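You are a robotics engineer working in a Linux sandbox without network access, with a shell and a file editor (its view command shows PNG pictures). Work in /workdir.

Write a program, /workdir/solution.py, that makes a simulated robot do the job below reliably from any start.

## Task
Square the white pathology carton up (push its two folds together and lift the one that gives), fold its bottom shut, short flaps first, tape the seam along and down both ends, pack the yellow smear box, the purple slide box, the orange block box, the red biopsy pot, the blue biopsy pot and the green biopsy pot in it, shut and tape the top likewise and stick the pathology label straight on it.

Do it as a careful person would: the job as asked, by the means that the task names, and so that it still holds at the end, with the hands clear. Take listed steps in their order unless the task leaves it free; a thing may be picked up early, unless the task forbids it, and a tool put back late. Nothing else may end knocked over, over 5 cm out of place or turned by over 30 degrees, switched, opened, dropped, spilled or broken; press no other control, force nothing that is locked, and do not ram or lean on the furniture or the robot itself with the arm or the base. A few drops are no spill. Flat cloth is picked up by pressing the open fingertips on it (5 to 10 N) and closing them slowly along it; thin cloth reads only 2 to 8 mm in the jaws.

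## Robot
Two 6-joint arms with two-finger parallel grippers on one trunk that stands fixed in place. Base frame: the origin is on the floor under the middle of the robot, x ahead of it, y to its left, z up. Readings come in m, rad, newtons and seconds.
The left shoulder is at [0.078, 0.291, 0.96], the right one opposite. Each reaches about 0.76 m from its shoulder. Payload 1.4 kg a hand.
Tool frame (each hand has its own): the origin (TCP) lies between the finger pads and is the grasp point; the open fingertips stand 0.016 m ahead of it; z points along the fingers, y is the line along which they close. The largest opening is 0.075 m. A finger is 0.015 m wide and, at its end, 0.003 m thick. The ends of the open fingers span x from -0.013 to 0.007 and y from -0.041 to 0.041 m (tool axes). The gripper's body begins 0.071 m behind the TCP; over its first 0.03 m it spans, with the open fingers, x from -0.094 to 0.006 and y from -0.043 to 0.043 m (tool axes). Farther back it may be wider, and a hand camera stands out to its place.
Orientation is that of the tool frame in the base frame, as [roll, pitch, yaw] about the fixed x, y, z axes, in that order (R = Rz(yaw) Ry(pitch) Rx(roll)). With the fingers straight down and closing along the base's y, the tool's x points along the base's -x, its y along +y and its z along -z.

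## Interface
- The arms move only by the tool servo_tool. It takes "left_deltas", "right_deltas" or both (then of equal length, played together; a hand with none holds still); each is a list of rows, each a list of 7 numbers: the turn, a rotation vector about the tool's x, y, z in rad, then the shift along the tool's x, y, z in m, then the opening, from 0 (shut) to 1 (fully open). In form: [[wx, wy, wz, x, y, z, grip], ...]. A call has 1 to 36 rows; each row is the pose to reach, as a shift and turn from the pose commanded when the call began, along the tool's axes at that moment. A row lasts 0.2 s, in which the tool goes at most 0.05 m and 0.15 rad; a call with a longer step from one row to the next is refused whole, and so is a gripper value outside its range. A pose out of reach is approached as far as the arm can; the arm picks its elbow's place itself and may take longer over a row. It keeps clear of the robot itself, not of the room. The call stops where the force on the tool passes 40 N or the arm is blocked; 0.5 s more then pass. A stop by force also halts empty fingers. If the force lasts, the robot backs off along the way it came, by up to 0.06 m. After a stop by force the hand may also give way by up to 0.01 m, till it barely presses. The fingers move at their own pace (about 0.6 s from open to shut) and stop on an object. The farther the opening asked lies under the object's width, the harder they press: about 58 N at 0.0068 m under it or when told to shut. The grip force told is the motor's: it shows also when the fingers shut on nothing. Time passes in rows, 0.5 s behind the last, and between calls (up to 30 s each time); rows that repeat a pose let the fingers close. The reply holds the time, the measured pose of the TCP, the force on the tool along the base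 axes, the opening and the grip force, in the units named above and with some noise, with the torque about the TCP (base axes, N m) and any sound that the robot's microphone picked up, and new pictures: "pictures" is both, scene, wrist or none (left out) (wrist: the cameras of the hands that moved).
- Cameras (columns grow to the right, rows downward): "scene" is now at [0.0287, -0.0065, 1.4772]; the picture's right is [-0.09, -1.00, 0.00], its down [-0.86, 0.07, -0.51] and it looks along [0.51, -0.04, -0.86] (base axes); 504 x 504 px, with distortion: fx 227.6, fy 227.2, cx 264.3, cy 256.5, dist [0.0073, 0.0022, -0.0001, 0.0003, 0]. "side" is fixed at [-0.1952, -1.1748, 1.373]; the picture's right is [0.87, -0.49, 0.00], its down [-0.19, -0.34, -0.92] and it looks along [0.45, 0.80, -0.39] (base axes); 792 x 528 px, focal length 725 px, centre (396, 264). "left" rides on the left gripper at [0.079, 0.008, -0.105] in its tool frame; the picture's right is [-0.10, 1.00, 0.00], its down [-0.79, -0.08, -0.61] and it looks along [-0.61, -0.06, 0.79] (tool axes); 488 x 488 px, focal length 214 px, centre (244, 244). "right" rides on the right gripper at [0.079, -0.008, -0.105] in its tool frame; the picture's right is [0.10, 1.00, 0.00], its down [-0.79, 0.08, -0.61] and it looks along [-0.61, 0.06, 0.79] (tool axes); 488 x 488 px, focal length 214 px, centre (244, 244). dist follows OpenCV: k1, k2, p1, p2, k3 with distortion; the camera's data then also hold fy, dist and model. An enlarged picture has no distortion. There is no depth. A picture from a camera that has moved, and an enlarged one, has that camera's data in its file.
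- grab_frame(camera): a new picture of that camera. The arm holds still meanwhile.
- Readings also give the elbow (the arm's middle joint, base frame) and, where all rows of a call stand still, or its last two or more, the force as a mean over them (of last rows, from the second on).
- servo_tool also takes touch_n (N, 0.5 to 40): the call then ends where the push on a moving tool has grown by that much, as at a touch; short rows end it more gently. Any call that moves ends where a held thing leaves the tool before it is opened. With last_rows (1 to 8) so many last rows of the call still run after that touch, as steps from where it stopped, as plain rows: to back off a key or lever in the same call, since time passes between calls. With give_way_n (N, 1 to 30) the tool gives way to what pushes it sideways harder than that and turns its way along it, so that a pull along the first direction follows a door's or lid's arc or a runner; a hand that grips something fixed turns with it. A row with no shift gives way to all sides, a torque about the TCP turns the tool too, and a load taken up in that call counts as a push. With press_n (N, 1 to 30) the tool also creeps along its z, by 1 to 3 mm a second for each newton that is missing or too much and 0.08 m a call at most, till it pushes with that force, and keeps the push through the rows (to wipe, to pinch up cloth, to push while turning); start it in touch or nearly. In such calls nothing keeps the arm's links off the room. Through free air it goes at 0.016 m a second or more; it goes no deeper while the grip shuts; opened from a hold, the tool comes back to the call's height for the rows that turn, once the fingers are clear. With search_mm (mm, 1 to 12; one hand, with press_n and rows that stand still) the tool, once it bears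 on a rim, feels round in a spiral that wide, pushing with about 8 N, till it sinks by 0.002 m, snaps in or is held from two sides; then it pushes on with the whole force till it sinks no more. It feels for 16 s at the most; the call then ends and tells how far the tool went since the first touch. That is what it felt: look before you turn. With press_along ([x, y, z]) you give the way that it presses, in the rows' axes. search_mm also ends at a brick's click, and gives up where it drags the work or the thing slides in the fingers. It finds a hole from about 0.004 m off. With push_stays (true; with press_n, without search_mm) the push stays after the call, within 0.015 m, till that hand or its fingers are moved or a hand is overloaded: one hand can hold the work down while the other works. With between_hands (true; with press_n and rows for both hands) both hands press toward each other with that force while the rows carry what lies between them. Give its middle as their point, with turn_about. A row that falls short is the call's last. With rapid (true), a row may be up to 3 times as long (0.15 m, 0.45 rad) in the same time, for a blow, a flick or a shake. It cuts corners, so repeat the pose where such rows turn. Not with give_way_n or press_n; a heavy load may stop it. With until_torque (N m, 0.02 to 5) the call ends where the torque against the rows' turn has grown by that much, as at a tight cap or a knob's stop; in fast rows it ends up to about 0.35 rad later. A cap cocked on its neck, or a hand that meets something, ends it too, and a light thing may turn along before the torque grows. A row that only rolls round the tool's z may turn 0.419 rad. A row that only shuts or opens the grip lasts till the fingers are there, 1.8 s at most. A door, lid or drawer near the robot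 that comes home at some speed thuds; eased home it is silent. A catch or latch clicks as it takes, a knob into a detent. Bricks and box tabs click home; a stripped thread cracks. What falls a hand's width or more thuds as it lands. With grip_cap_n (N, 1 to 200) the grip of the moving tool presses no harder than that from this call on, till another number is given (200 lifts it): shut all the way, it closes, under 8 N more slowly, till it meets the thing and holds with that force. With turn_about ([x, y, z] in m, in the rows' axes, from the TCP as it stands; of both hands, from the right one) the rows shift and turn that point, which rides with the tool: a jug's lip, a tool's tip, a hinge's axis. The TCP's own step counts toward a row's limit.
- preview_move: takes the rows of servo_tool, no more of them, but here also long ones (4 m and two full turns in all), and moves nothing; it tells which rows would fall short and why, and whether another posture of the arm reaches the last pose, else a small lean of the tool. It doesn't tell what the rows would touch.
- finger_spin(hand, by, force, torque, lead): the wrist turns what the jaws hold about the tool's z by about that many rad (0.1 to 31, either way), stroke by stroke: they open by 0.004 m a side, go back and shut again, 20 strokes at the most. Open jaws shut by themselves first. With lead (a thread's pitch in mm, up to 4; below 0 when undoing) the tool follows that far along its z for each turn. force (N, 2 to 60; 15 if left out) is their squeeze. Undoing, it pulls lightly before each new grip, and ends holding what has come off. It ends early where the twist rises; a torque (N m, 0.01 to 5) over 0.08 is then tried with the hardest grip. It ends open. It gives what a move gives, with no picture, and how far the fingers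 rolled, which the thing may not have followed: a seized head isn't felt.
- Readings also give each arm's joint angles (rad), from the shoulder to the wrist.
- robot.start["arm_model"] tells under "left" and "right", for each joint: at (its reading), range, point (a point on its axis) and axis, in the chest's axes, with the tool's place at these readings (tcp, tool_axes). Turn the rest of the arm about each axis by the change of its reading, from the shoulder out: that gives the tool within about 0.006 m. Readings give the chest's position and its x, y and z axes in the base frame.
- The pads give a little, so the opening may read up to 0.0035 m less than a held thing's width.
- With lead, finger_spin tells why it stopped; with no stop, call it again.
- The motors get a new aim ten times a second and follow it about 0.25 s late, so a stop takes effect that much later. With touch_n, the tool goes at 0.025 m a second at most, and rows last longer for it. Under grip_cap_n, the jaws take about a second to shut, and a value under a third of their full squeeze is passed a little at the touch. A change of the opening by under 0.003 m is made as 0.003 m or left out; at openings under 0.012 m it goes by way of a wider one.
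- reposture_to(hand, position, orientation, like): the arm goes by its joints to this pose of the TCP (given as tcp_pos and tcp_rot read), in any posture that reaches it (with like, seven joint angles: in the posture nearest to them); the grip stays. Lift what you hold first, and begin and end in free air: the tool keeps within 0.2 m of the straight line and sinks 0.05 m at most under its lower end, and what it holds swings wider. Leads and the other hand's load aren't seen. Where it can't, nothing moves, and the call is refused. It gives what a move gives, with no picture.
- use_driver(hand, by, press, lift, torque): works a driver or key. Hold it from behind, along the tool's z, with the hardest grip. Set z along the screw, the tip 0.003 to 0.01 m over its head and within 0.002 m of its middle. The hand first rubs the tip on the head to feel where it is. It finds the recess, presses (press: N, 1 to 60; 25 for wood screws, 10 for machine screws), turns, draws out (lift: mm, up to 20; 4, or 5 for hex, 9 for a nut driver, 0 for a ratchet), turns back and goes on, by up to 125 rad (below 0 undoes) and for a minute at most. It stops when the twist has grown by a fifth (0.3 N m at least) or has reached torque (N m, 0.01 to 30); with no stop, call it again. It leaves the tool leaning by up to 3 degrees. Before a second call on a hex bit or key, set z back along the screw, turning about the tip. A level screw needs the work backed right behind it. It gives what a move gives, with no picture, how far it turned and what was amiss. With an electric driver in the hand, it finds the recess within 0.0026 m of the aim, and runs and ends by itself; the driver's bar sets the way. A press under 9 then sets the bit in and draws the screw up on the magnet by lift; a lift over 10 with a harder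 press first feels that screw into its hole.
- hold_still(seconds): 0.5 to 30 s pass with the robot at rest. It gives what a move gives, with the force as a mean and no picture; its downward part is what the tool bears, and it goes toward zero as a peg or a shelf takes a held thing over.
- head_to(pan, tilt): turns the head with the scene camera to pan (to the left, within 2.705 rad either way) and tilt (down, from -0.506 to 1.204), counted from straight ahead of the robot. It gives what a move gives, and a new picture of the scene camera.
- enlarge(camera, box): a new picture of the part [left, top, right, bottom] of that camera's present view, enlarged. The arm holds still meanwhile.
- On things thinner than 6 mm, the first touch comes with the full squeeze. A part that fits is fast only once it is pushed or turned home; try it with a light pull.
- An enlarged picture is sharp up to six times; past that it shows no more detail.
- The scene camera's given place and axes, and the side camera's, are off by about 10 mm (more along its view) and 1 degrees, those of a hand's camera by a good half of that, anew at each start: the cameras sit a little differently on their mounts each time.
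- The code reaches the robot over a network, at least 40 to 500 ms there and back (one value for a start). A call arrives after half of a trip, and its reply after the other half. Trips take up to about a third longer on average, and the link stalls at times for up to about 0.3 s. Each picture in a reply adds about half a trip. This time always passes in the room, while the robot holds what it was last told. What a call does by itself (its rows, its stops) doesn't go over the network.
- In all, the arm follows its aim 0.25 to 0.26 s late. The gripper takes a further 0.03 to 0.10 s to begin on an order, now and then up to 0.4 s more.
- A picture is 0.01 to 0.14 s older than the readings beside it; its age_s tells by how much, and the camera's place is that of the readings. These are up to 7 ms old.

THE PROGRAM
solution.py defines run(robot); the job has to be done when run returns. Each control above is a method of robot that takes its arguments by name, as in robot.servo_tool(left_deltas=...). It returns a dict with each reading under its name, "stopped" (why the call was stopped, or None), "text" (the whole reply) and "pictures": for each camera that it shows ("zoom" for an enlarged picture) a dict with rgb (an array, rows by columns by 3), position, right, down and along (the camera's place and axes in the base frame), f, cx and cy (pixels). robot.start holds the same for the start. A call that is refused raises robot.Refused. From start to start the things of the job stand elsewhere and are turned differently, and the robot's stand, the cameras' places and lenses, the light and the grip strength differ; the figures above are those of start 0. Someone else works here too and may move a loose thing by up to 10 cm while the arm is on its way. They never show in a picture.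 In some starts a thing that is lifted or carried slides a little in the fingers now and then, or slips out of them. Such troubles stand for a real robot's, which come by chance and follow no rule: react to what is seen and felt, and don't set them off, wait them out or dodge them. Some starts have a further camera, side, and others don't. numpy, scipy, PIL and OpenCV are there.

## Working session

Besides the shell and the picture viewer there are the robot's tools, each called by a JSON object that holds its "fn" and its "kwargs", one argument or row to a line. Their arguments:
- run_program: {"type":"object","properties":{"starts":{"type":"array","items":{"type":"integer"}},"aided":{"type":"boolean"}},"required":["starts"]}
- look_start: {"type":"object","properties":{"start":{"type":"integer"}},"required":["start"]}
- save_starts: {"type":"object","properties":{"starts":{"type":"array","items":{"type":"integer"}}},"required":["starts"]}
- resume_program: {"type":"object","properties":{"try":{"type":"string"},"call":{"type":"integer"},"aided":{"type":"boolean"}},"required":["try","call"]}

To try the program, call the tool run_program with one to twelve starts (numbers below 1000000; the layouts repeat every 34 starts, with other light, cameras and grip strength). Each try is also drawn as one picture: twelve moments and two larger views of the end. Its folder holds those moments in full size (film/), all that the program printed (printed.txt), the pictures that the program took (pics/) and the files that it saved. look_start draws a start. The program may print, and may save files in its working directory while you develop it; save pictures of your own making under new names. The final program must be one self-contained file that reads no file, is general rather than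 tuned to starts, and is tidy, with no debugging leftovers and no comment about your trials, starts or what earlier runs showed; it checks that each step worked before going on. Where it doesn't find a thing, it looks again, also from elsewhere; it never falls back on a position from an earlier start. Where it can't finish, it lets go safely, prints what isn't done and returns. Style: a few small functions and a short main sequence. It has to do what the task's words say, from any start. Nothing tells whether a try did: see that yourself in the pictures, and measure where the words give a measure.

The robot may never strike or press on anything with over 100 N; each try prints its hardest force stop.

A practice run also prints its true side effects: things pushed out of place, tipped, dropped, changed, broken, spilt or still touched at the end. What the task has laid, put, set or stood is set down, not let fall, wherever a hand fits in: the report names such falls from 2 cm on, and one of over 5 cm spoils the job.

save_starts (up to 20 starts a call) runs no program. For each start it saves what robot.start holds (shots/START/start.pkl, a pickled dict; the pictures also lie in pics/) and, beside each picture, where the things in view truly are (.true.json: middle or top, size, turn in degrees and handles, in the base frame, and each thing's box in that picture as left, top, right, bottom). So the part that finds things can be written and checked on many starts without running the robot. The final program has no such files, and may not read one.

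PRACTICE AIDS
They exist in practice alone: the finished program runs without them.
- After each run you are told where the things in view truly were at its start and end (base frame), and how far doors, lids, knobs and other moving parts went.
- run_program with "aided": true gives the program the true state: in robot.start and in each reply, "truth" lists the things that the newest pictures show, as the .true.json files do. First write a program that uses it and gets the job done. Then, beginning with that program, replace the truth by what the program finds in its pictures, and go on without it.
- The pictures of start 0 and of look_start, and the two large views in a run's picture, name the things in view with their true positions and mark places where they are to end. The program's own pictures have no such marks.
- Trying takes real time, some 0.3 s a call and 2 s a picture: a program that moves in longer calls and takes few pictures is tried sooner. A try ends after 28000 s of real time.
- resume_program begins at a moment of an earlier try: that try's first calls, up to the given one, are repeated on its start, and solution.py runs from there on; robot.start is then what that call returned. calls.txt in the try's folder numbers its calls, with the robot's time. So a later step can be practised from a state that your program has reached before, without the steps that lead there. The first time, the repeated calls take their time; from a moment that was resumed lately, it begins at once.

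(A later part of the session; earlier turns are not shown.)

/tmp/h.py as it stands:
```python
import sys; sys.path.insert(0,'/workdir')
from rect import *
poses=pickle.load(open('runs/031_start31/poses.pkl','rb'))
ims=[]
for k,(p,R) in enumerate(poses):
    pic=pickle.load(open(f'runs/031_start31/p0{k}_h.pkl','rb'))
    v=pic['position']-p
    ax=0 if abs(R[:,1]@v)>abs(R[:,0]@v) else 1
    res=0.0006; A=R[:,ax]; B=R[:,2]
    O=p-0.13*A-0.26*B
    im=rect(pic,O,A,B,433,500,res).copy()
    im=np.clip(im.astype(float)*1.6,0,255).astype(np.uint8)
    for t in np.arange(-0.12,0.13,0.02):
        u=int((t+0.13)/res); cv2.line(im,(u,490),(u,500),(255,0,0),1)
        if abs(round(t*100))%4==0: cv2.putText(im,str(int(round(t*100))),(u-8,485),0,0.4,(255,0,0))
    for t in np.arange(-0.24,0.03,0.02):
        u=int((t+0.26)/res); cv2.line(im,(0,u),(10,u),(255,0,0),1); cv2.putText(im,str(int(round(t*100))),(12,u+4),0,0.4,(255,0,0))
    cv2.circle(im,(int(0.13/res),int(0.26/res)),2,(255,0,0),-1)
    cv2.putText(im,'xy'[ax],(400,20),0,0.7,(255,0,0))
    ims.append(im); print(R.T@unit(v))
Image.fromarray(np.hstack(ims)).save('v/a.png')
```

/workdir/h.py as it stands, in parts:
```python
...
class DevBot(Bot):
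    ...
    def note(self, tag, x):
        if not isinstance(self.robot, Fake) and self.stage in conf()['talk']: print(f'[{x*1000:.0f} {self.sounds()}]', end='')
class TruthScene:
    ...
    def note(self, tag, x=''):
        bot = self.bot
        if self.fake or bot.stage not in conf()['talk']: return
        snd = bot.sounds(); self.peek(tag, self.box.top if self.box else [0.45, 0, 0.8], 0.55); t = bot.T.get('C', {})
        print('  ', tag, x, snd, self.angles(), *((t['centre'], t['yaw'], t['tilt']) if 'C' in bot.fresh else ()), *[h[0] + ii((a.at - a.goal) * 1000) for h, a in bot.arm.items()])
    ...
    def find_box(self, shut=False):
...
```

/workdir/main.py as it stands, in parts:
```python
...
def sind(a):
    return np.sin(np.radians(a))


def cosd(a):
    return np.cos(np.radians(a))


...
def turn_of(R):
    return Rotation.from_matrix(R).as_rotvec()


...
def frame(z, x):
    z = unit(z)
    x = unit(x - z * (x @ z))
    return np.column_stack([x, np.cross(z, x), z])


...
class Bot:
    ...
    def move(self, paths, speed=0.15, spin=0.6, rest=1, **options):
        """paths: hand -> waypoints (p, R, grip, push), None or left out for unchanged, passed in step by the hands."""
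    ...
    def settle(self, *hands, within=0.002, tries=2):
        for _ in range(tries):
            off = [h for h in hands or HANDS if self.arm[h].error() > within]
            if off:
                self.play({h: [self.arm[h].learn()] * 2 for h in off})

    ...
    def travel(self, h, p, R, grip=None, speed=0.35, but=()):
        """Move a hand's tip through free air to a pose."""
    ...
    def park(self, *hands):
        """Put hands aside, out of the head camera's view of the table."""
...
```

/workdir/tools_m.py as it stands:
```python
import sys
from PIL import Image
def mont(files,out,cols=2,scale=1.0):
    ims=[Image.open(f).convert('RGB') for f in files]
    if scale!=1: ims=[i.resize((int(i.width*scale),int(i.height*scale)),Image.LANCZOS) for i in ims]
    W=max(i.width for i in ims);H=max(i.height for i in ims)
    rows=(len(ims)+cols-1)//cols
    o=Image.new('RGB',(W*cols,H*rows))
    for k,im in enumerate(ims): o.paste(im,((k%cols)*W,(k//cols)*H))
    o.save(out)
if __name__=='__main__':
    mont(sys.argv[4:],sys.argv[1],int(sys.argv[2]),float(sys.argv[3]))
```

```bash
cd /workdir; cat src/b_model.py src/c_job.py
```

```text
# ---------------------------------------------------------------- seeing

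class Carton:
    """The carton's pose: U points across it (along it when it lies), V along its seam; top is the middle of its upper rim."""

    def __init__(self, centre, angle, height, lying=False):
        self.top, self.angle, self.lying = np.r_[centre[:2], height], angle, lying
        self.axes = yawed(angle)
        self.U, self.V, _ = self.axes.T

    def at(self, u, v, z):
        return self.top + self.axes @ (u, v, z)

    def block(self, flaps=0.076):
        if self.lying:
            return self.top, self.axes, np.array([0.127, 0.113, 0.08])
        return self.at(0, 0, flaps - 0.13), self.axes, np.array([0.08, 0.113, 0.13])


# ---------------------------------------------------------------- the carton

TIP = np.array([-0.0035, 0, 0.016])
FOLDING, TAPING = 20, 47


def square_up(bot, scene):
    """Push the two folds together, lift the right one and fold it past square, as it springs back."""
    left, right = bot.arm['left'], bot.arm['right']
    flat = scene.find_flat()
    Y, X = flat.U, -flat.V
    left.tip, right.tip = np.array([0.002, -0.003, 0.016]), np.array([0.002, -0.0375, 0.016])
    Rl, Rr = lean(Y, X, 20), lean(Y, X, 20)
    Rl, Rr = turn(-np.radians(38) * Y) @ Rl, turn(np.radians(16) * Y) @ Rr
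    pl, pr = flat.at(0.045, 0.120, 0.003), flat.at(0.045, -0.268, 0)
    bot.travel('left', pl + 0.06 * Z, Rl, 0)
    bot.travel('right', pr + 0.06 * Z, Rr, 1)
    bot.move({'left': [(pl + 0.02 * Z,)], 'right': [(pr + 0.02 * Z,)]})
    bot.settle()
    bot.move({h: [(p,), (p, None, None, -3 * Z)] for h, p in (('left', pl), ('right', pr))}, speed=0.03)
    pl[2], pr[2] = left.at[2], right.at[2] + 0.008
    bot.go('right', pr, push=NO_PUSH, speed=0.03)
    bot.settle('right', within=0.0007, tries=3)
    bot.move({'left': [(pl + 0.008 * X,)], 'right': [(pr - 0.018 * X,)]}, speed=0.01)
    bot.move({'left': [(None, None, None, 4 * X - 2 * Z)], 'right': [(None, None, None, -4 * X)]}, speed=0.03)
    pr = right.at.copy()
    for force in range(8, 33, 4):
        up = min(0.025, (force - 4) * 0.003)
        along = force * (X + up / 0.37 * Z)
        bot.move({'left': [(None, None, None, along - 2 * Z)], 'right': [(pr + up * Z, None, None, -along)]}, speed=0.03)
        scene.note('squeeze', force)
        if force > 12 and scene.opening() > 5:
            break

    def fold(a):
        return pr + 0.15 * ((cosd(a) - 1) * X + sind(a) * Z) - 0.012 * Z

    bot.move({'left': [(None, None, None, 4 * X - 3 * Z)], 'right': [(fold(20), None, None, -4 * X)]}, speed=0.03)
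    bot.move({'left': [(None, None, None, 2 * X - 3 * Z)],
              'right': [(fold(a), None, None, -2 * X - (a > 60) * 2 * Z) for a in range(20, 86, 5)]}, speed=0.06)
    bot.go('right', push=-X - 6 * Z)
    bot.move({'left': [(None, None, None, NO_PUSH), (left.goal - 0.03 * X + 0.04 * Z,), (left.goal - 0.1 * X + 0.12 * Z,)]})
    bot.move({'right': [(fold(a), None, None, -X - 5 * Z) for a in range(90, 141, 5)]}, speed=0.06)
    bot.move({'right': [(fold(a), None, None, -3 * Z) for a in range(140, 84, -5)]}, speed=0.08)
    bot.move({'right': [(fold(85) + 0.005 * Z, None, None, NO_PUSH), (fold(75) + 0.012 * Z,), (fold(85) + 0.05 * (X + Z),)]}, speed=0.05)
    scene.box = Carton(flat.top, flat.angle, TABLE + 0.0765, lying=True)


def stand_up(bot, scene, rim):
    """Pinch the upper flap at the lying carton's near end, and stand the carton with that end up."""
    bot.things['carton'] = scene.box.block()
    bot.park()
    tube, arm, h = scene.find_tube(), bot.arm['right'], 'right'
    box = Carton(scene.spot(0.425), FOLDING, rim)

    def pinch(U, pitch):
        return frame(sind(pitch) * U - cosd(pitch) * Z, np.cross(U, Z))

    R = pinch(tube.U, 55)
    p = tube.at(-0.0505, 0, 0.0765) - 0.056 * R[:, 2]
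    bot.travel(h, p - 0.05 * tube.U - 0.025 * Z, R, 1)
    bot.settle(h)
    bot.move({h: [(p - 0.025 * Z,), (p,)]}, speed=0.06)
    bot.go(h, grip=0, rest=7, grip_cap_n=20)

    def tilted(a, up):
        tall = rim - TABLE + 0.068
        p = box.at(0.153 * cosd(a) - tall * sind(a) - 0.0765, 0, TABLE - rim + tall * cosd(a) + 0.153 * sind(a) + up)
        return p, pinch(box.U, 25 - 0.25 * a)

    bot.move({h: [(p + 0.11 * Z,), tilted(20, 0.03)]}, speed=0.12)
    scene.note('carried')
    bot.move({h: [tilted(20, -0.002)]}, speed=0.04)
    bot.go(h, grip=0.4, rest=2, grip_cap_n=200)
    bot.move({h: [tilted(a, -0.005) for a in (15, 8, 0)]}, speed=0.06)
    bot.go(h, arm.goal - 0.06 * arm.R[:, 2], grip=0.6)
    scene.box = box


def on_flap(hinge, inward, R, a, force, grip=0, radius=0.057):
    """The fingertip's waypoint for pressing a flap to a degrees from upright."""
    along, out = sind(a) * inward + cosd(a) * Z, sind(a) * Z - cosd(a) * inward
    gap = 0.002 + 0.0095 * abs(R[:, 0] @ out) + 0.003 * abs(R[:, 1] @ out)
    return hinge + radius * along + gap * out, R, grip, -force * out


def fold_short_flaps(bot, scene):
    """Plough each short flap in against the other hand, then fold both far past square, as they spring back."""
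    for (h, side), (other, _) in zip(ENDS[::-1], ENDS):
        box = scene.find_box()
        U, n = box.U, -side * box.V
        for arm in bot.arm.values():
            arm.tip = TIP
        hinge, stop = box.at(0.012, 0.1115 * side, 0), box.at(0, -0.119 * side, -0.04)
        R = lean(n, U, 2.5 * side - 7.5, 25)
        Rs = lean(-n, U, 53, 15) if other == 'left' else lean(-n, U, 35, 20) @ yawed(180)
        bot.travel(other, stop + 0.03 * n, Rs, 1)
        bot.travel(h, hinge - 0.075 * n + 0.035 * Z, R, 0)
        bot.go(other, stop, speed=0.1)
        bot.settle()
        plough = [(hinge - 0.045 * n + 0.033 * Z,), (hinge - 0.015 * n + 0.033 * Z, R, 0, 2.5 * n - 3 * Z), (hinge + 0.02 * n + 0.033 * Z,)]
        plough += [on_flap(hinge, n, R, 60, 4.5)] + [on_flap(hinge, n, lean(n, U, 0, 20), a, 4.5) for a in (75, 90)]
        bot.move({h: plough, other: [(stop, Rs, 1, -f * n) for f in (0, 2, 2, 1.5, 0.5, 0)]}, speed=0.04)
        scene.note('ploughed')
        bot.move({h: [on_flap(hinge, n, lean(n, U, 0, 20), a, 0) for a in (70, 50)] + [(hinge + 0.11 * Z - 0.03 * n, lean(n, U, 20, 30))],
                  other: [(stop,), (stop,), (stop + 0.04 * n + 0.03 * Z,)]}, speed=0.1)
    box = scene.find_box()

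    def pressed(a, force, up=0):
        pitch = np.interp(a, [110, 135, 160], [38, 32, 19])
        return {h: on_flap(box.at(0.012, 0.1115 * s, up), -s * box.V, lean(-s * box.V, box.U, pitch, 17), a, force, radius=0.06) for h, s in ENDS}

    for h, (p, R, grip, _) in pressed(40, 0, 0.03).items():
        bot.travel(h, p, R, grip)
    bot.settle()
    down, up = [pressed(a, a / 24) for a in (90, 105, 120, 130)], [pressed(a, 0) for a in (110, 90, 75)]
    bot.both([pressed(50, 0), pressed(70, 4)] + down, speed=0.05, rest=2)
    scene.note('overfolded')
    bot.both((up + down) * 2 + up + [pressed(75, 0, 0.085)], speed=0.1)


def shift_box(bot, scene, x, angle):
    """Pinch the far long flap with the left hand and slide the carton to a new place."""
    bot.park('right')
    box = scene.find_box()
    goal = Carton(scene.spot(x), angle, box.top[2])
    bot.arm['left'].tip = TIP

    def pinch(box, up):
        return box.at(0.0765, 0.02, 0.04 + up), lean(-box.V, box.U, 35)

    bot.travel('left', *pinch(box, 0.06), 0.6)
    bot.settle('left')
    bot.move({'left': [pinch(box, 0)]}, speed=0.08)
    bot.go('left', grip=0, rest=6, grip_cap_n=15)
    bot.move({'left': [pinch(goal, 0.002)]}, speed=0.06, spin=0.3)
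    bot.go('left', grip=0.5, rest=3, grip_cap_n=200)
    bot.move({'left': [pinch(goal, 0.06)]})
    scene.box = goal


def folding(hinge, inward, R, a, grip, share=1.0):
    """As on_flap for a long flap; at first its edge bears on the finger's slope, which keeps the carton from tipping."""
    force, early = share * np.interp(a, [0, 15, 50, 90], [0, 2.7, 5.1, 6.7]), max(0, 1 - a / 30)
    p, R, grip, push = on_flap(hinge, inward, R, a, force, grip)
    return p + 0.019 * early * (sind(a) * Z - cosd(a) * inward), R, grip, push - force * early * Z


def fold_long_flaps(bot, scene):
    """Fold each long flap down against the other hand, then hold both shut with the left fingertips."""
    for h, other, side in (('left', 'right', 1), ('right', 'left', -1)):
        box = scene.find_box()
        U, V, n = box.U, box.V, -side * box.U
        for arm in bot.arm.values():
            arm.tip = TIP
        hinge, stop = box.at(0.0765 * side, 0.01 * side, 0), box.at(-0.088 * side, 0.005, -0.018)
        Rs, grip = (lean(U, V, 50), 0) if h == 'left' else (lean(-V, U, 38, -18), 1)

        def step(a, share=1.0):
            R = lean(-V, U, 38, np.interp(a, [15, 60], [28, 5])) if h == 'left' else lean(U, V, np.interp(a, [15, 60], [12, 40]))
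            way = folding(hinge, n, R, a, grip, share)
            return {h: way, other: (stop, Rs, 1 - grip, -(way[3] @ n) * n - share * Z)}

        p, R = step(0)[h][:2]
        bot.travel(other, stop + 0.03 * n + 0.01 * Z, Rs, 1 - grip)
        bot.travel(h, p - 0.025 * n + 0.01 * Z, R, grip)
        bot.move({h: [(p - 0.012 * n,)], other: [(stop,)]}, speed=0.08)
        bot.settle()
        bot.track([step(a) for a in range(0, 91, 15)])
        scene.note('folded')
        bot.both([step(70, 0), step(45, 0), {h: (hinge + 0.08 * Z - 0.01 * n,), other: (stop + 0.03 * n + 0.03 * Z,)}], speed=0.1)
    hold_shut(bot, scene)


def hold_shut(bot, scene):
    bot.park('right')
    box = scene.find_box()
    R = lean(-box.V, box.U, 38)
    bot.arm['left'].tip = TIP
    bot.travel('left', box.at(0, 0.06, 0.085), R, 1)
    bot.settle('left')
    bot.move({'left': [(box.at(0, 0.06, 0.04),), (box.at(0, 0.06, 0.025), R, 0.9, -6 * Z), (box.at(0, 0.06, 0.01), R, 0.7, -18 * Z)]}, speed=0.04, rest=3)
    scene.note('held')


# ---------------------------------------------------------------- the tape

GRIPPED = np.diag([1., -1, -1])
DOWN = np.diag([-1., 1, -1])


def gun_shape(place, axes):
    """Spheres that cover the tape gun, for a tool that is at place on its handle with these axes."""
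    roll = [((0.126 + 0.04 * cosd(a), 0.025 + 0.04 * sind(a), z) for z in (-0.015, 0.015)) for a in range(0, 360, 45)]
    shape = beads(((-0.05, 0, 0), (0.07, 0, 0), 0.015), ((0.2345, -0.034, -0.016), (0.2345, -0.034, 0.016), 0.013),
                  ((0.07, 0, -0.023), (0.23, -0.03, -0.023), 0.006), *[(*ends, 0.014) for ends in roll])
    return np.column_stack([(shape[:, :3] - [place, 0, 0]) @ axes, shape[:, 3]])


def take_gun(bot, scene, place, axes):
    arm = bot.arm['right']
    arm.tip = np.zeros(3)
    handle, heading = scene.find_gun()
    p, R = handle + place * yawed(heading)[:, 0], yawed(heading) @ axes
    bot.travel('right', p + 0.05 * Z, R, 0.9)
    bot.settle('right', tries=3)
    bot.go('right', p, speed=0.06)
    bot.settle('right')
    bot.go('right', grip=0, rest=4, grip_cap_n=200)
    del bot.things['gun']
    arm.take(4.1, np.array([0.117 - place, 0.01, 0]) @ axes, gun_shape(place, axes))
    bot.go('right', p + 0.035 * Z, speed=0.08)


def lay_gun(bot, scene, place, axes, handle, heading):
    arm = bot.arm['right']
    arm.tip = np.zeros(3)
    p, R = handle + place * yawed(heading)[:, 0], yawed(heading) @ axes
    bot.travel('right', p + 0.035 * Z, R, speed=0.15)
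    bot.settle('right')
    bot.go('right', p + 0.003 * Z, speed=0.05)
    arm.drop()
    bot.move({'right': [(p,), (p,), (p, R, 0.8), (p,), (p,), (p + 0.06 * Z,)]})
    scene.expect_gun(handle, heading)


def turn_gun(bot, scene):
    """Lay the gun so that the hand can take it the other way round, which the wrist needs for taping."""
    take_gun(bot, scene, 0.03, DOWN)
    lay_gun(bot, scene, 0.03, DOWN, *scene.gun_rest())


def return_gun(bot, scene):
    take_gun(bot, scene, 0.03, DOWN)
    lay_gun(bot, scene, 0.03, DOWN, *scene.gun_home)


def roll_along(bot, stops, into, force):
    """Roll the tape on along a face through the stops (p, R), at the depth that is felt."""
    arm = bot.arm['right']
    for p, R in stops:
        bot.go('right', p + into * ((arm.goal - p) @ into), R, push=force * into, speed=0.04, rest=0)
        arm.learn(into)
        bot.note('roll', (arm.at - p) @ into)
        if abs((arm.goal - p) @ into) > 0.022:
            raise Trouble('the roller lost the carton')


def tape(bot, scene):
    """Run one strip up the right end, along the seam and down the left end, and cut it."""
    left, right = bot.arm['left'], bot.arm['right']
    take_gun(bot, scene, 0.04, GRIPPED)
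    box = scene.find_box(shut=True)
    U, V = box.U, box.V
    right.tip = np.array([0.2345 - 0.04, -0.034, 0.002]) @ GRIPPED

    def gun(tilt):
        return np.column_stack([-Z, -V, -U]) @ yawed(tilt) @ GRIPPED

    def at(v, z):
        return box.at(-aside, v, z)

    aside = 0
    bot.travel('right', at(-0.165, -0.047), gun(-25), speed=0.18)
    bot.settle('right', tries=3)
    aside = scene.roller_aside()
    bot.go('right', at(-0.128, -0.05), speed=0.04)
    roll_along(bot, [(at(-0.125, z), gun(-25)) for z in (-0.05, -0.04, -0.03, -0.02, -0.01)], V, 7)
    p = right.goal
    bot.move({'right': [(p + 0.01 * Z, None, None, 4 * V), (p + 0.02 * Z, None, None, V), (p + 0.028 * Z + 0.008 * V, None, None, NO_PUSH),
                        (p + 0.025 * Z + 0.022 * V,)]}, speed=0.03)
    roll_along(bot, [(at(-0.098, 0.014), gun(-25))], -Z, 3)
    roll_along(bot, [(at(v, 0.014), gun(-25)) for v in (-0.096, -0.08, -0.06, -0.04, -0.02)], -Z, 8)
    beside = lean(-V, U, 42, -22)
    bot.move({'left': [(None, None, None, NO_PUSH), (left.goal + 0.025 * Z,), (box.at(0.062, 0.0, 0.03) + 0.03 * V, beside, 0), (box.at(0.062, 0, 0.015),)]}, speed=0.08)
    bot.settle('left')
    bot.move({'left': [(box.at(0.062, 0, 0.003),), (None, None, None, -24 * Z)]}, speed=0.04)
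    scene.note('beside')
    roll_along(bot, [(at(v, 0.014), gun(tilt)) for v, tilt in ((0, -20), (0.02, -10), (0.04, 0), (0.06, 15), (0.08, 30), (0.098, 42))], -Z, 8)
    p = right.goal
    bot.move({'right': [(p + 0.008 * V, None, None, -3 * Z), (p + 0.02 * V, None, None, NO_PUSH), (p + 0.036 * V - 0.006 * Z, gun(50)),
                        (p + 0.032 * V - 0.026 * Z, gun(54))]}, speed=0.03)
    roll_along(bot, [(at(0.125, -0.014), gun(54))], -V, 2)
    roll_along(bot, [(at(0.125, z), gun(54)) for z in (-0.014, -0.024, -0.034, -0.044, -0.052)], -V, 6)
    scene.note('rolled')
    for tilt in (45, 36, 28):
        bot.go('right', R=gun(tilt), push=-4 * V, spin=0.3)
        scene.note('cut', tilt)
        if bot.heard('snap'):
            break
    bot.move({'right': [(None, None, None, NO_PUSH), (right.goal + 0.03 * V, gun(45)), (right.goal + 0.03 * V + 0.1 * Z, gun(20))]}, speed=0.08)
    scene.note('taped')
    bot.move({'left': [(None, None, None, NO_PUSH), (left.goal + 0.04 * (Z + U),)]})
    lay_gun(bot, scene, 0.04, GRIPPED, *scene.gun_rest())


def tip_over(bot, scene):
    """Lift the carton by the near top corners of its ends, between two finger pads, and let it down on its far side."""
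    bot.park()
    box = scene.find_box(shut=True)
    goal = Carton(scene.spot(0.36), 8, TABLE)
    for h, s in ENDS:
        bot.arm[h].tip = np.array([-0.003, s * 0.0375, 0.016])

    def held(p, angle, pitch, gap=0, force=5):
        U, V, _ = yawed(angle).T
        ahead, behind = sind(pitch) * U - cosd(pitch) * Z, -cosd(pitch) * U - sind(pitch) * Z
        return {h: (p + s * (0.113 + gap) * V, frame(cosd(32) * ahead - s * sind(32) * V, behind), 1, -s * force * V) for h, s in ENDS}

    def corner(a):
        return goal.at(0.21 * sind(a - 40), 0, 0.21 * cosd(a - 40))

    start = box.at(-0.058, 0, -0.018)
    for h, (p, R, grip, _) in held(start, box.angle, 55, 0.02).items():
        bot.travel(h, p + 0.015 * Z - 0.015 * box.U, R, grip)
    bot.both([held(start, box.angle, 55, 0.012, 0)], speed=0.06)
    bot.settle()
    bot.both([held(start, box.angle, 55, 0, 0), held(start, box.angle, 55)], speed=0.03)
    lift = [held(np.r_[(start + (corner(54) - start) * t)[:2], corner(min(54 * t, 40))[2] + 0.012], box.angle + (goal.angle - box.angle) * t, 55 - 40 * t)
            for t in np.linspace(0, 1, 7)[1:]]
    bot.both(lift + [held(corner(a), goal.angle, 15) for a in range(54, 91, 9)], speed=0.05)
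    scene.note('tipped')
    bot.both([held(corner(90), goal.angle, 15, 0, 0), held(corner(90), goal.angle, 15, 0.02, 0), held(corner(90) + 0.06 * Z, goal.angle, 30, 0.04, 0)], speed=0.08)
    scene.box = Carton(goal.at(0.1265, 0, 0), goal.angle, TABLE + 0.0765, lying=True)


STEPS = [('square', square_up),
         ('stand', lambda bot, scene: stand_up(bot, scene, TABLE + 0.177)),
         ('shorts', fold_short_flaps),
         ('shift', lambda bot, scene: shift_box(bot, scene, 0.48, TAPING)),
         ('gunturn', turn_gun),
         ('longs', fold_long_flaps),
         ('tape', tape),
         ('tipover', tip_over),
         ('stand2', lambda bot, scene: stand_up(bot, scene, TABLE + 0.1025))]
```

```bash
cd /workdir; cat h.py go.sh build.sh; cat solution.py
```

```text
"""dev harness"""
import os, sys, pickle, json, time
from PIL import Image
import main as m
from main import *
np.set_printoptions(precision=3, suppress=True, linewidth=200)
def ii(v): return '[' + ' '.join(str(int(round(x))) for x in v) + ']'
def project(pic, P):
    d = np.atleast_2d(P) - pic['position']
    x, y, z = d @ pic['right'], d @ pic['down'], d @ pic['along']
    return np.c_[pic['cx'] + pic['f'] * x / z, pic['cy'] + pic.get('fy', pic['f']) * y / z]
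def short(n): return n.replace('white pathology carton', 'C')
def conf(): return json.load(open('/workdir/conf.json'))
class DevBot(Bot):
    def __init__(self, robot):
        self.n = 0; self.T = {}; self.fresh = []; self.stage = ''; self.worst = {}
        Bot.__init__(self, robot); self.upd(robot.start)
    def upd(self, r):
        if r.get('pictures') and r.get('truth') is not None:
            self.fresh = [short(t['name']) for t in r['truth']]
            for t in r['truth']: self.T[short(t['name'])] = t
    def call(self, name, **kw):
        reply = Bot.call(self, name, **kw); self.n += 1; self.upd(reply)
        odd = [l for l in reply.get('text', '').split('\n') if l and not l.startswith(('time', 'left_', 'right_', 'chest', 'head', 'left joints', 'right joints', 'heard', 'stops so far'))]
        if odd and name not in ('enlarge', 'grab_frame', 'head_to'): print('   NOTE', self.n, self.stage, str(odd)[:230])
        return reply
    def move(self, paths, **kw):
        ok = Bot.move(self, paths, **kw)
        if isinstance(self.robot, Fake):
            for h in paths:
                but = [k for k in self.things if k not in ('platform', 'mast')]; g = float(self.clearance(h, self.arm[h].wanted, but=but)); s = self.arm[h].chain.slack(self.arm[h].wanted)
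                for key, val in ((h[0] + 'gap', g), (h[0] + 'slack', s)):
                    if val < self.worst.get(key, (9,))[0]: self.worst[key] = (round(val, 3), sys._getframe(1).f_lineno if sys._getframe(1).f_code.co_name not in ('go', 'both', 'track') else sys._getframe(2).f_lineno)
        return ok
    def sounds(self): return ' '.join(l[7:] for l in self.last['text'].split('\n') if l.startswith('heard'))
    def note(self, tag, x):
        if not isinstance(self.robot, Fake) and self.stage in conf()['talk']: print(f'[{x*1000:.0f} {self.sounds()}]', end='')
class TruthScene:
    def __init__(self, bot):
        self.bot = bot; self.n = 0; self.cams = dict(bot.robot.start['pictures']); self.box = None; self.gun_home = None; self.y0 = 0
    @property
    def fake(self): return isinstance(self.bot.robot, Fake)
    def save(self, name, pic):
        Image.fromarray(pic['rgb']).save(f'p{self.n:02d}_{name}.png')
        bot = self.bot; pickle.dump(dict(pic=pic, truth={k: bot.T[k] for k in bot.fresh}, q={h: (a.q, a.width) for h, a in bot.arm.items()}, stage=bot.stage), open(f'p{self.n:02d}_{name}.pkl', 'wb')); self.n += 1
    def head(self, P):
        d = np.asarray(P) - [0.03, 0, 1.48]
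        r = self.bot.call('head_to', pan=float(np.arctan2(d[1], d[0])), tilt=float(min(1.2, np.arctan2(-d[2], np.hypot(*d[:2]))))); self.cams['scene'] = r['pictures']['scene']
    def peek(self, name, P, size=0.5, cam='side'):
        if self.fake: return
        if cam not in self.cams: cam = 'scene'
        if cam == 'scene': self.head(P)
        pic = self.cams[cam]; P = np.array(P, float); u, v = project(pic, P)[0]; H, W = pic['rgb'].shape[:2]
        h = min(size / 2 * pic['f'] / ((P - pic['position']) @ pic['along']), W / 2 - 1); hv = h * H / W
        u = np.clip(u, h, W - h); v = np.clip(v, hv, H - hv)
        r = self.bot.call('enlarge', camera=cam, box=[int(u - h), int(v - hv), int(u + h), int(v + hv)]); self.save(name, r['pictures']['zoom'])
    def angles(self):
        T = self.bot.T; return ' '.join(f"{''.join(w[0] for w in k.split()[1:])}={T[k]['now']:.0f}" for k in sorted(self.bot.fresh) if 'now' in T[k] and k.startswith('C '))
    def note(self, tag, x=''):
        bot = self.bot
        if self.fake or bot.stage not in conf()['talk']: return
        snd = bot.sounds(); self.peek(tag, self.box.top if self.box else [0.45, 0, 0.8], 0.55); t = bot.T.get('C', {})
        print('  ', tag, x, snd, self.angles(), *((t['centre'], t['yaw'], t['tilt']) if 'C' in bot.fresh else ()), *[h[0] + ii((a.at - a.goal) * 1000) for h, a in bot.arm.items()])
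    def need(self, name, key, P, size):
        for cam in ('scene', 'side'):
            self.peek(name, P, size, cam)
            if key in self.bot.fresh: return self.bot.T[key]
        print('   stale', key); return self.bot.T[key]
    def spot(self, x): return np.array([x, self.y0 - 0.5 * max(0, x - 0.41), TABLE])
    def find_flat(self):
        self.bot.park()
        t = self.bot.T['C inside'] if self.fake else self.need('flat', 'C inside', [0.45, 0, TABLE], 0.8)
        self.box = Carton(t['top'], t['yaw'] + 90, TABLE); self.find_gun(); return self.box
    def opening(self):
        if self.fake: return 20
        self.peek('open', self.box.top, 0.6); T = self.bot.T
        for k, f in (('C left wall', 1), ('C right wall', 1), ('C back wall', -1)):
            if k in self.bot.fresh: return T[k]['now'] if f > 0 else 180 - T[k]['now']
        return 90
    def find_tube(self):
        if not self.fake:
            t = self.need('tube', 'C inside', self.box.top, 0.5); c = self.bot.T['C']['centre'] if 'C' in self.bot.fresh else None
            walls = [self.bot.T[k]['centre'] for k in ('C left wall', 'C right wall') if k in self.bot.fresh]; bw = self.bot.T.get('C back wall') if 'C back wall' in self.bot.fresh else None
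            ang = self.box.angle + wrap(t['yaw'] + 90 - self.box.angle, 180)
            self.box = Carton(c if c is not None else bw['centre'], ang, TABLE + 0.0765, True); print('   tube', self.box.top, ang, self.angles())
        self.bot.things['carton'] = self.box.block(); return self.box
    def find_box(self, shut=False):
        if not self.fake:
            self.peek('box', self.box.top, 0.45, 'scene')
            for again in (1, 0):
                T, F = self.bot.T, self.bot.fresh
                if 'C' in F or not again: break
                self.peek('box', self.box.top, 0.45)
            t = T['C']; ang = self.box.angle + wrap(t['yaw'] + 90 - self.box.angle, 180); U = yawed(ang)[:, 0]; c = np.array(t['centre'])
            c = c + 0.0765 * U * np.sign((self.box.top - c) @ U)
            old = self.box; self.box = Carton(c, ang, old.top[2]); print('   box', ii(c[:2] * 1000), round(ang), 'moved', ii((self.box.top - old.top)[:2] @ old.axes[:2, :2] * 1000), self.angles(), '' if 'C' in F else 'STALE')
        self.bot.things['carton'] = self.box.block(0.004 if shut else 0.076); return self.box
    def expect_gun(self, handle, heading):
        self.gun = handle, heading; M = yawed(heading); self.bot.things['gun'] = (handle + M @ [0.094, 0.016, 0], M, np.array([0.154, 0.063, 0.03]))
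    def find_gun(self):
        if self.fake:
            if self.gun_home is None: self.gun = np.array([0.286, -0.384, 0.769]), -8
        else:
            t = self.need('gun', 'red tape gun', self.gun[0] + yawed(self.gun[1]) @ [0.09, 0, 0] if self.gun_home else self.box.at(0, -0.35, 0.03), 0.45); self.gun = np.array(t['handles'][0]), t['yaw']
        self.gun_home = self.gun_home or self.gun; self.expect_gun(*self.gun); return self.gun
    def gun_rest(self):
        H, a = self.gun_home; return H + yawed(a) @ [0.09, 0, 0] - yawed(62) @ [0.09, 0, 0] + [0, 0.03, 0], 62
    def roller_aside(self):
        if self.fake: return 0
        a = self.bot.arm['right']; g = self.need('roller', 'red tape gun', a.at + 0.05 * Z, 0.35); H, C = np.array(g['handles'][0]), np.array(g['centre']); G = a.rot @ GRIPPED
        H0 = a.pos - G @ [0.04, 0, 0]; dH, dC = H - H0, C - H0 - G @ [0.0937, 0.016, 0]; dR = dH + (dC - dH) * 2.5
        print('   roller true-reading', ii(dR @ self.box.axes * 1000)); return dR @ self.box.U + 0.004
class Fake:
    def __init__(self, start): self.start = start; self.bot = None
    def __getattr__(self, name):
        def f(**kw):
            r = dict(self.bot.last, stopped=None, truth=None, text='', pictures={})
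            if name == 'servo_tool':
                for h in HANDS:
                    st = np.diff(np.vstack([np.zeros(7), kw.get(h + '_deltas', [[0] * 7])]), axis=0)
                    if np.linalg.norm(st[:, 3:6], axis=1).max() > 0.15 or np.linalg.norm(st[:, :3], axis=1).max() > 0.45: print('STEP too long', h, self.bot.stage)
            for h, a in self.bot.arm.items():
                r[h + '_tcp_pos'] = a.p; r[h + '_tcp_rot'] = Rotation.from_matrix(a.R).as_euler('xyz'); r[h + '_joint angles'] = np.insert(a.wanted, 2, 0)
            return r
        return f
def staged(robot, fake_truth=None):
    C = conf(); steps = list(m.STEPS); names = [n for n, f in steps]
    if C['from']:
        run, stage = C['from'].split(); bot, scene = pickle.load(open(f'/workdir/{run}/ck_{stage}.pkl', 'rb')); bot.robot = robot; scene.n = 0; steps = steps[names.index(stage) + 1:]
    else:
        bot = DevBot(robot); bot.T.update(fake_truth or {}); scene = TruthScene(bot)
    fake = isinstance(robot, Fake)
    if fake: robot.bot = bot
    for name, f in steps:
        bot.stage = name; bot.worst = {}; t = time.time(); f(bot, scene)
        if not fake: bot.robot = None; pickle.dump((bot, scene), open(f'ck_{name}.pkl', 'wb')); bot.robot = robot
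        print('==', name, 'call', bot.n, *((bot.worst, f'{time.time() - t:.1f}s') if fake else ('t', bot.last['time'])))
        if name == C['until']: break
if __name__ == '__main__':
    import h, lay
    n = int(sys.argv[1]) if len(sys.argv) > 1 else 31
    h.staged(h.Fake(pickle.load(open(f'/workdir/shots/{n}/start.pkl', 'rb'))), lay.truth(n))
#!/bin/bash
# go.sh "runs/N stage"|"" until "talk,stages" [start]: build, configure the dev stub, dry run
cd /workdir; ./build.sh
printf "import sys; sys.path.insert(0,'/workdir')\nfrom h import staged\ndef run(robot): staged(robot)\n" > solution.py
python - "$1" "$2" "$3" <<'P'
import sys,json; json.dump({'from':sys.argv[1],'until':sys.argv[2],'talk':sys.argv[3].split(',')},open('/workdir/conf.json','w'))
P
python h.py $4 2>&1 | tail -${TAIL:-14} | cut -c1-220
#!/bin/bash
cat /workdir/src/[a-z]_*.py > /workdir/main.py
import sys; sys.path.insert(0,'/workdir')
from h import staged
def run(robot): staged(robot)
```

```bash
cd /workdir; ./go.sh "" longs "shorts,longs,shift"; ls runs | tail -3
```

```text
== square call 19 {'lgap': (0.08, 415), 'lslack': (np.float64(0.609), 437), 'rgap': (0.103, 438), 'rslack': (np.float64(0.617), 440)} 0.2s
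== stand call 30 {'rgap': (0.033, 458), 'rslack': (np.float64(0.124), 466)} 0.2s
== shorts call 47 {'lgap': (0.035, 512), 'lslack': (np.float64(0.386), 498), 'rgap': (0.035, 512), 'rslack': (np.float64(0.294), 514)} 0.3s
== shift call 55 {'lgap': (0.176, 532), 'lslack': (np.float64(0.477), 533)} 0.1s
== gunturn call 62 {'rgap': (0.054, 602), 'rslack': (np.float64(0.721), 618)} 0.0s
== longs call 88 {'lgap': (0.04, 564), 'lslack': (np.float64(0.724), 566), 'rgap': (0.04, 564), 'rslack': (np.float64(0.187), 564)} 0.2s
071_start31
072_start31
073_start31
```

{"fn": "run_program", "kwargs": {
  "starts": [31],
  "aided": true
}}

```text
start 31: the program ran to its end; ended at 321 s after 171 calls; force stops 0; side effects: lab carton left bottom is still touched; picture: runs/074_start31/film.png
truly, at the start (base frame, m): white pathology carton middle [0.418, -0.034, 0.742], turned -77.0 degrees; yellow smear box middle [0.347, 0.215, 0.755], turned 24.0 degrees; white pathology carton inside top [0.375, -0.044, 0.818], turned -77.0 degrees; purple slide box middle [0.283, 0.373, 0.759], turned 25.0 degrees; orange block box middle [0.315, 0.294, 0.761], turned 18.0 degrees; red biopsy pot middle [0.371, 0.408, 0.765], turned 22.0 degrees; blue biopsy pot middle [0.403, 0.33, 0.765], turned 22.0 degrees; green biopsy pot middle [0.435, 0.251, 0.765], turned 22.0 degrees; pathology label middle [0.34, -0.571, 0.815], turned -72.0 degrees; specimen tray middle [0.352, 0.309, 0.746], turned 22.0 degrees; white pathology carton left bottom flap middle [0.328, -0.019, 0.748], turned to 0.0 degrees (shut 90.0, open 0.0); white pathology carton front bottom flap middle [0.332, -0.054, 0.742], turned to 0.0 degrees (shut 90.0, open 0.0); white pathology carton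 left wall middle [0.41, 0.0, 0.748], turned to 2.0 degrees (shut 90.0, open 0.0); white pathology carton back bottom flap middle [0.366, -0.2, 0.751], turned to 0.0 degrees (shut 90.0, open 0.0); white pathology carton back wall middle [0.453, -0.18, 0.751], turned to 178.0 degrees (shut 90.0, open 0.0); white pathology carton left top flap middle [0.493, 0.02, 0.748], turned to 0.0 degrees (shut 90.0, open 0.0)
truly, at the end (base frame, m): white pathology carton middle [0.354, -0.016, 0.866], turned -48.0 degrees; yellow smear box middle [0.347, 0.215, 0.755], turned 24.0 degrees; white pathology carton inside top [0.411, 0.035, 0.911], turned -48.0 degrees; purple slide box middle [0.283, 0.373, 0.759], turned 25.0 degrees; orange block box middle [0.315, 0.294, 0.761], turned 18.0 degrees; red biopsy pot middle [0.371, 0.408, 0.765], turned 22.0 degrees; blue biopsy pot middle [0.403, 0.33, 0.765], turned 22.0 degrees; green biopsy pot middle [0.435, 0.251, 0.765], turned 22.0 degrees; pathology label middle [0.34, -0.571, 0.815], turned -72.0 degrees; white pathology carton left bottom flap middle [0.355, 0.098, 0.888], turned to 132.3 degrees (shut 90.0, open 0.0); white pathology carton left wall middle [0.337, 0.119, 0.866], turned to 90.2 degrees (shut 90.0, open 0.0); white pathology carton back wall middle [0.468, 0.087, 0.866], turned to 89.8 degrees (shut 90.0, open 0.0); white pathology carton left top flap middle [0.337, 0.119, 0.782], turned to 0.0 degrees (shut 90.0, open 0.0); white pathology carton front top flap middle [0.354, -0.016, 0.778], turned to 0.2 degrees (shut 90.0, open 0.0); white pathology carton front bottom flap middle [0.354, -0.015, 0.955], turned to 1.3 degrees (shut 90.0, open 0.0); white pathology carton back bottom flap middle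 [0.461, 0.081, 0.954], turned to 13.8 degrees (shut 90.0, open 0.0)
truly, parts that move: white pathology carton left bottom flap turns from 90 (shut) to 0 (open) degrees: 0 at the start, 0 to 148.3 on the way, 132.3 at the end; white pathology carton front bottom flap turns from 90 (shut) to 0 (open) degrees: 0 at the start, -0.7 to 12.1 on the way, 1.3 at the end; white pathology carton left wall turns from 90 (shut) to 0 (open) degrees: 2 at the start, 2 to 135 on the way, 90.2 at the end; white pathology carton back bottom flap turns from 90 (shut) to 0 (open) degrees: 0 at the start, -11.2 to 35 on the way, 13.8 at the end; white pathology carton back wall turns from 90 (shut) to 0 (open) degrees: 178 at the start, 45 to 178 on the way, 89.8 at the end; white pathology carton left top flap turns from 90 (shut) to 0 (open) degrees: 0 at the start, 0 to 0 on the way, 0 at the end; white pathology carton front top flap turns from 90 (shut) to 0 (open) degrees: 0 at the start, -1.2 to 11.2 on the way, 0.2 at the end; disinfectant spray trigger turns from 0 (shut) to 22 (open) degrees: -0 at the start, -0 to -0 on the way, -0 at the end
== square call 31 t 66.5
   tube [ 0.431 -0.034  0.817] 13.0 
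== stand call 46 t 105.3
   box [418 -8] 20 moved [-7 2] bbf=1 bw=97 fbf=0 lbf=0 lw=83 rbf=-0 rw=83 
   ploughed   bbf=-1 fbf=0 lbf=1 ltf=0 lw=88 rbf=91 rw=88 [0.337, -0.032, 0.866] -67.0 90 l[0 -2 0] r[2 -10 -2]
   box [408 -3] 23 moved [-7 8] bbf=-1 bw=92 fbf=0 lbf=1 ltf=0 lw=88 rbf=48 
   ploughed   bbf=-1 fbf=-1 lbf=58 lw=87 rbf=48 rtf=-0 rw=87 [0.338, -0.036, 0.866] -65.0 90 l[-19 32 4] r[3 -1 5]
   box [407 -4] 25 moved [-1 0] bbf=-1 bw=94 fbf=-1 lbf=28 lw=86 rbf=48 rtf=-0 
   overfolded   bw=93 lbf=148 ltf=0 lw=87 rbf=136 rtf=-0 rw=87 [0.338, -0.037, 0.866] -65.0 90 l[-4 9 -5] r[0 -11 -9]
== shorts call 78 t 175.7
   box [397 -4] 21 moved [-9 4] bbf=-2 bw=93 fbf=-1 lbf=83 lw=87 rbf=75 rw=87 
== shift call 90 t 201.6
   stale red tape gun
== gunturn call 105 t 227.5
   box [485 -31] 51 moved [7 -1] bbf=-1 bw=93 fbf=-1 lbf=83 rbf=75 
   folded   bbf=35 bw=88 fbf=0 ftf=6 lbf=88 lw=92 rbf=82 [0.44, -0.106, 0.866] -36.0 90 l[19 20 13] r[0 0 3]
   box [474 -44] 53 moved [-17 0] bbf=17 bw=89 fbf=1 ftf=-0 lbf=84 lw=91 rbf=78 
   folded   bbf=20 btf=4 bw=89 fbf=11 lbf=84 lw=91 rbf=80 [0.451, -0.087, 0.866] -34.0 90 l[8 13 3] r[-18 -21 -11]
   box [481 -29] 49 moved [16 3] bbf=17 btf=1 bw=89 fbf=2 lbf=83 lw=91 rbf=78 
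   held   bbf=14 bw=90 fbf=1 ftf=0 lbf=132 ltf=0 lw=90 [0.354, -0.016, 0.866] -48.0 90 l[-53 41 -77] r[4 1 -6]
== longs call 171 t 320.1
```

```bash
cd /workdir; ls runs/074_start31/*.png | tr '\n' ' '; cat sheet.sh; python tools_m.py v/a.png 3 0.6 runs/074_start31/p*ploughed*.png runs/074_start31/p*overfolded*.png runs/074_start31/p*folded.png runs/074_start31/p*held.png
```

```text
runs/074_start31/film.png runs/074_start31/p00_flat.png runs/074_start31/p01_gun.png runs/074_start31/p02_open.png runs/074_start31/p03_open.png runs/074_start31/p04_tube.png runs/074_start31/p05_box.png runs/074_start31/p06_ploughed.png runs/074_start31/p07_box.png runs/074_start31/p08_ploughed.png runs/074_start31/p09_box.png runs/074_start31/p10_overfolded.png runs/074_start31/p11_box.png runs/074_start31/p12_gun.png runs/074_start31/p13_gun.png runs/074_start31/p14_box.png runs/074_start31/p15_folded.png runs/074_start31/p16_box.png runs/074_start31/p17_folded.png runs/074_start31/p18_box.png runs/074_start31/p19_held.png #!/bin/bash
rm -f /workdir/v/a.png
# sheet.sh [glob] [cols] [scale]: montage of newest run's p*.png
d=$(ls -d /workdir/runs/* | sort -V | tail -1); cd $d; python3 /workdir/tools_m.py /workdir/v/a.png ${2:-3} ${3:-0.66} $(ls ${1:-p*}.png); echo $d; ls ${1:-p*}.png | tr '\n' ' '
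```

View /workdir/v/a.png

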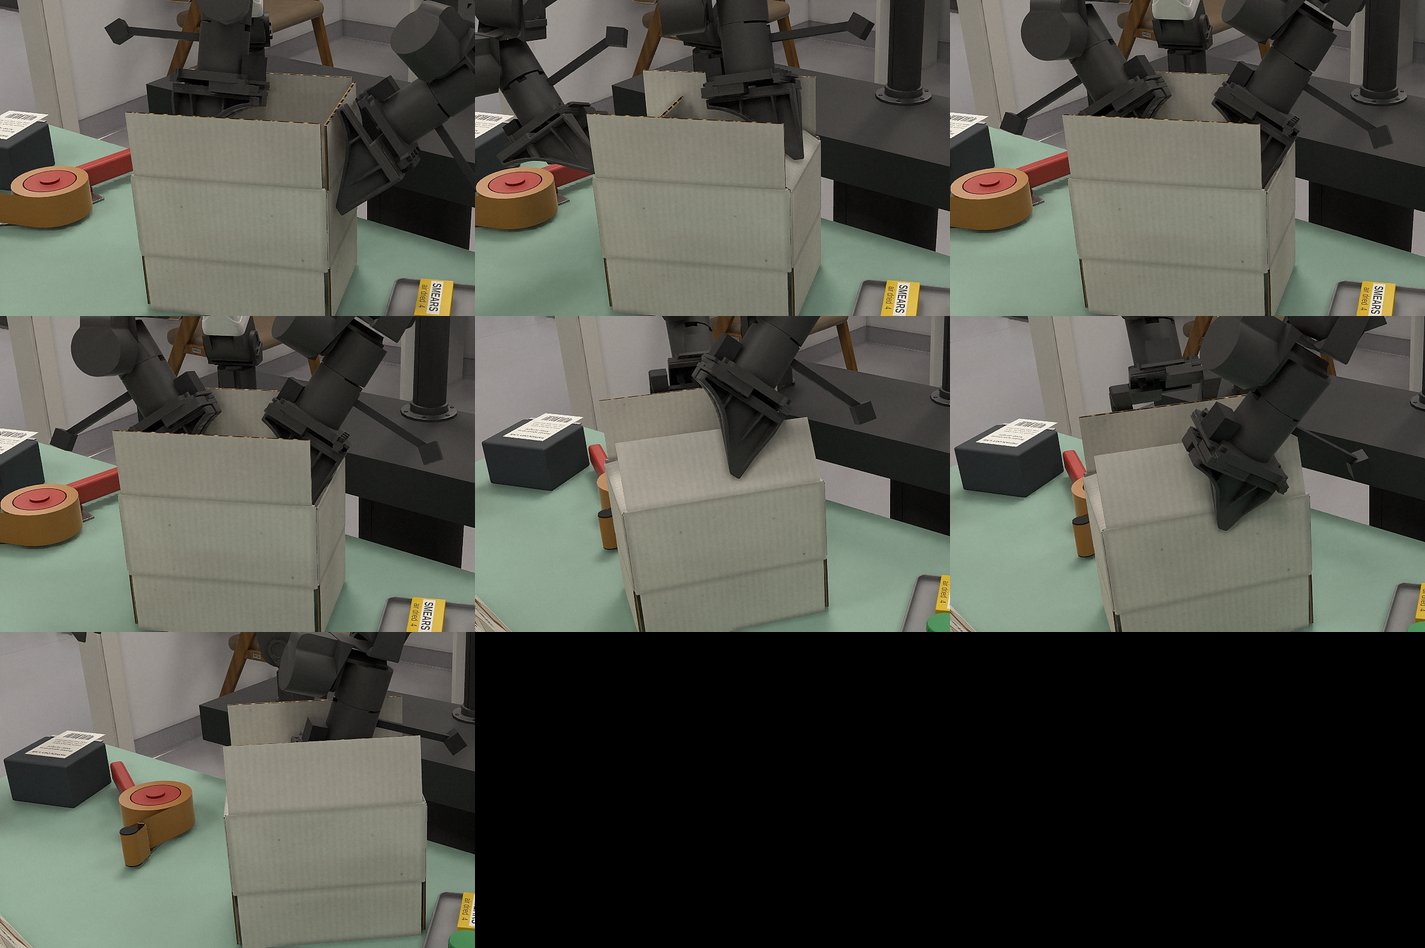

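```bash
cd /workdir
cat > src/d_exp.py <<'E'


def pinch_fold(bot, scene, side, upto=75):
    box, h = scene.find_box(), 'left'
    bot.arm[h].tip = TIP
    n, hinge = -side * box.U, box.at(0.0765 * side, 0.078, 0)

    def pinched(a, back=0, down=0):
        along = sind(a) * n + cosd(a) * Z
        R = frame(-cosd(25) * box.V - sind(25) * along, -along)
        return hinge + 0.04 * along - back * R[:, 2], R, None, -down * Z

    bot.travel(h, *pinched(0, 0.06)[:2], 0.5)
    bot.settle(h)
    bot.move({h: [pinched(0)]}, speed=0.08)
    bot.go(h, grip=0, rest=6, grip_cap_n=25)
    for a in range(15, upto + 1, 15):
        bot.move({h: [pinched(a, 0, 6)]}, speed=0.05, spin=0.4)
        scene.note('pinch', (a, round(bot.arm[h].width * 1000, 1), round(np.degrees(np.linalg.norm(turn_of(bot.arm[h].rot @ bot.arm[h].R.T))))))
    bot.move({h: [pinched(upto - 30)]}, spin=0.4)
    bot.go(h, grip=0.4, rest=3, grip_cap_n=200)
    bot.move({h: [pinched(upto - 30, 0.06)]})


def longs(bot, scene):
    bot.park('right')
    pinch_fold(bot, scene, 1)
    pinch_fold(bot, scene, -1)
    scene.find_box()


STEPS[5] = ('longs', longs)
E
./go.sh "runs/074_start31 gunturn" longs "longs"
```

```text
== longs call 129 {'lgap': (0.083, 748), 'lslack': (np.float64(0.266), 748)} 0.2s
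```

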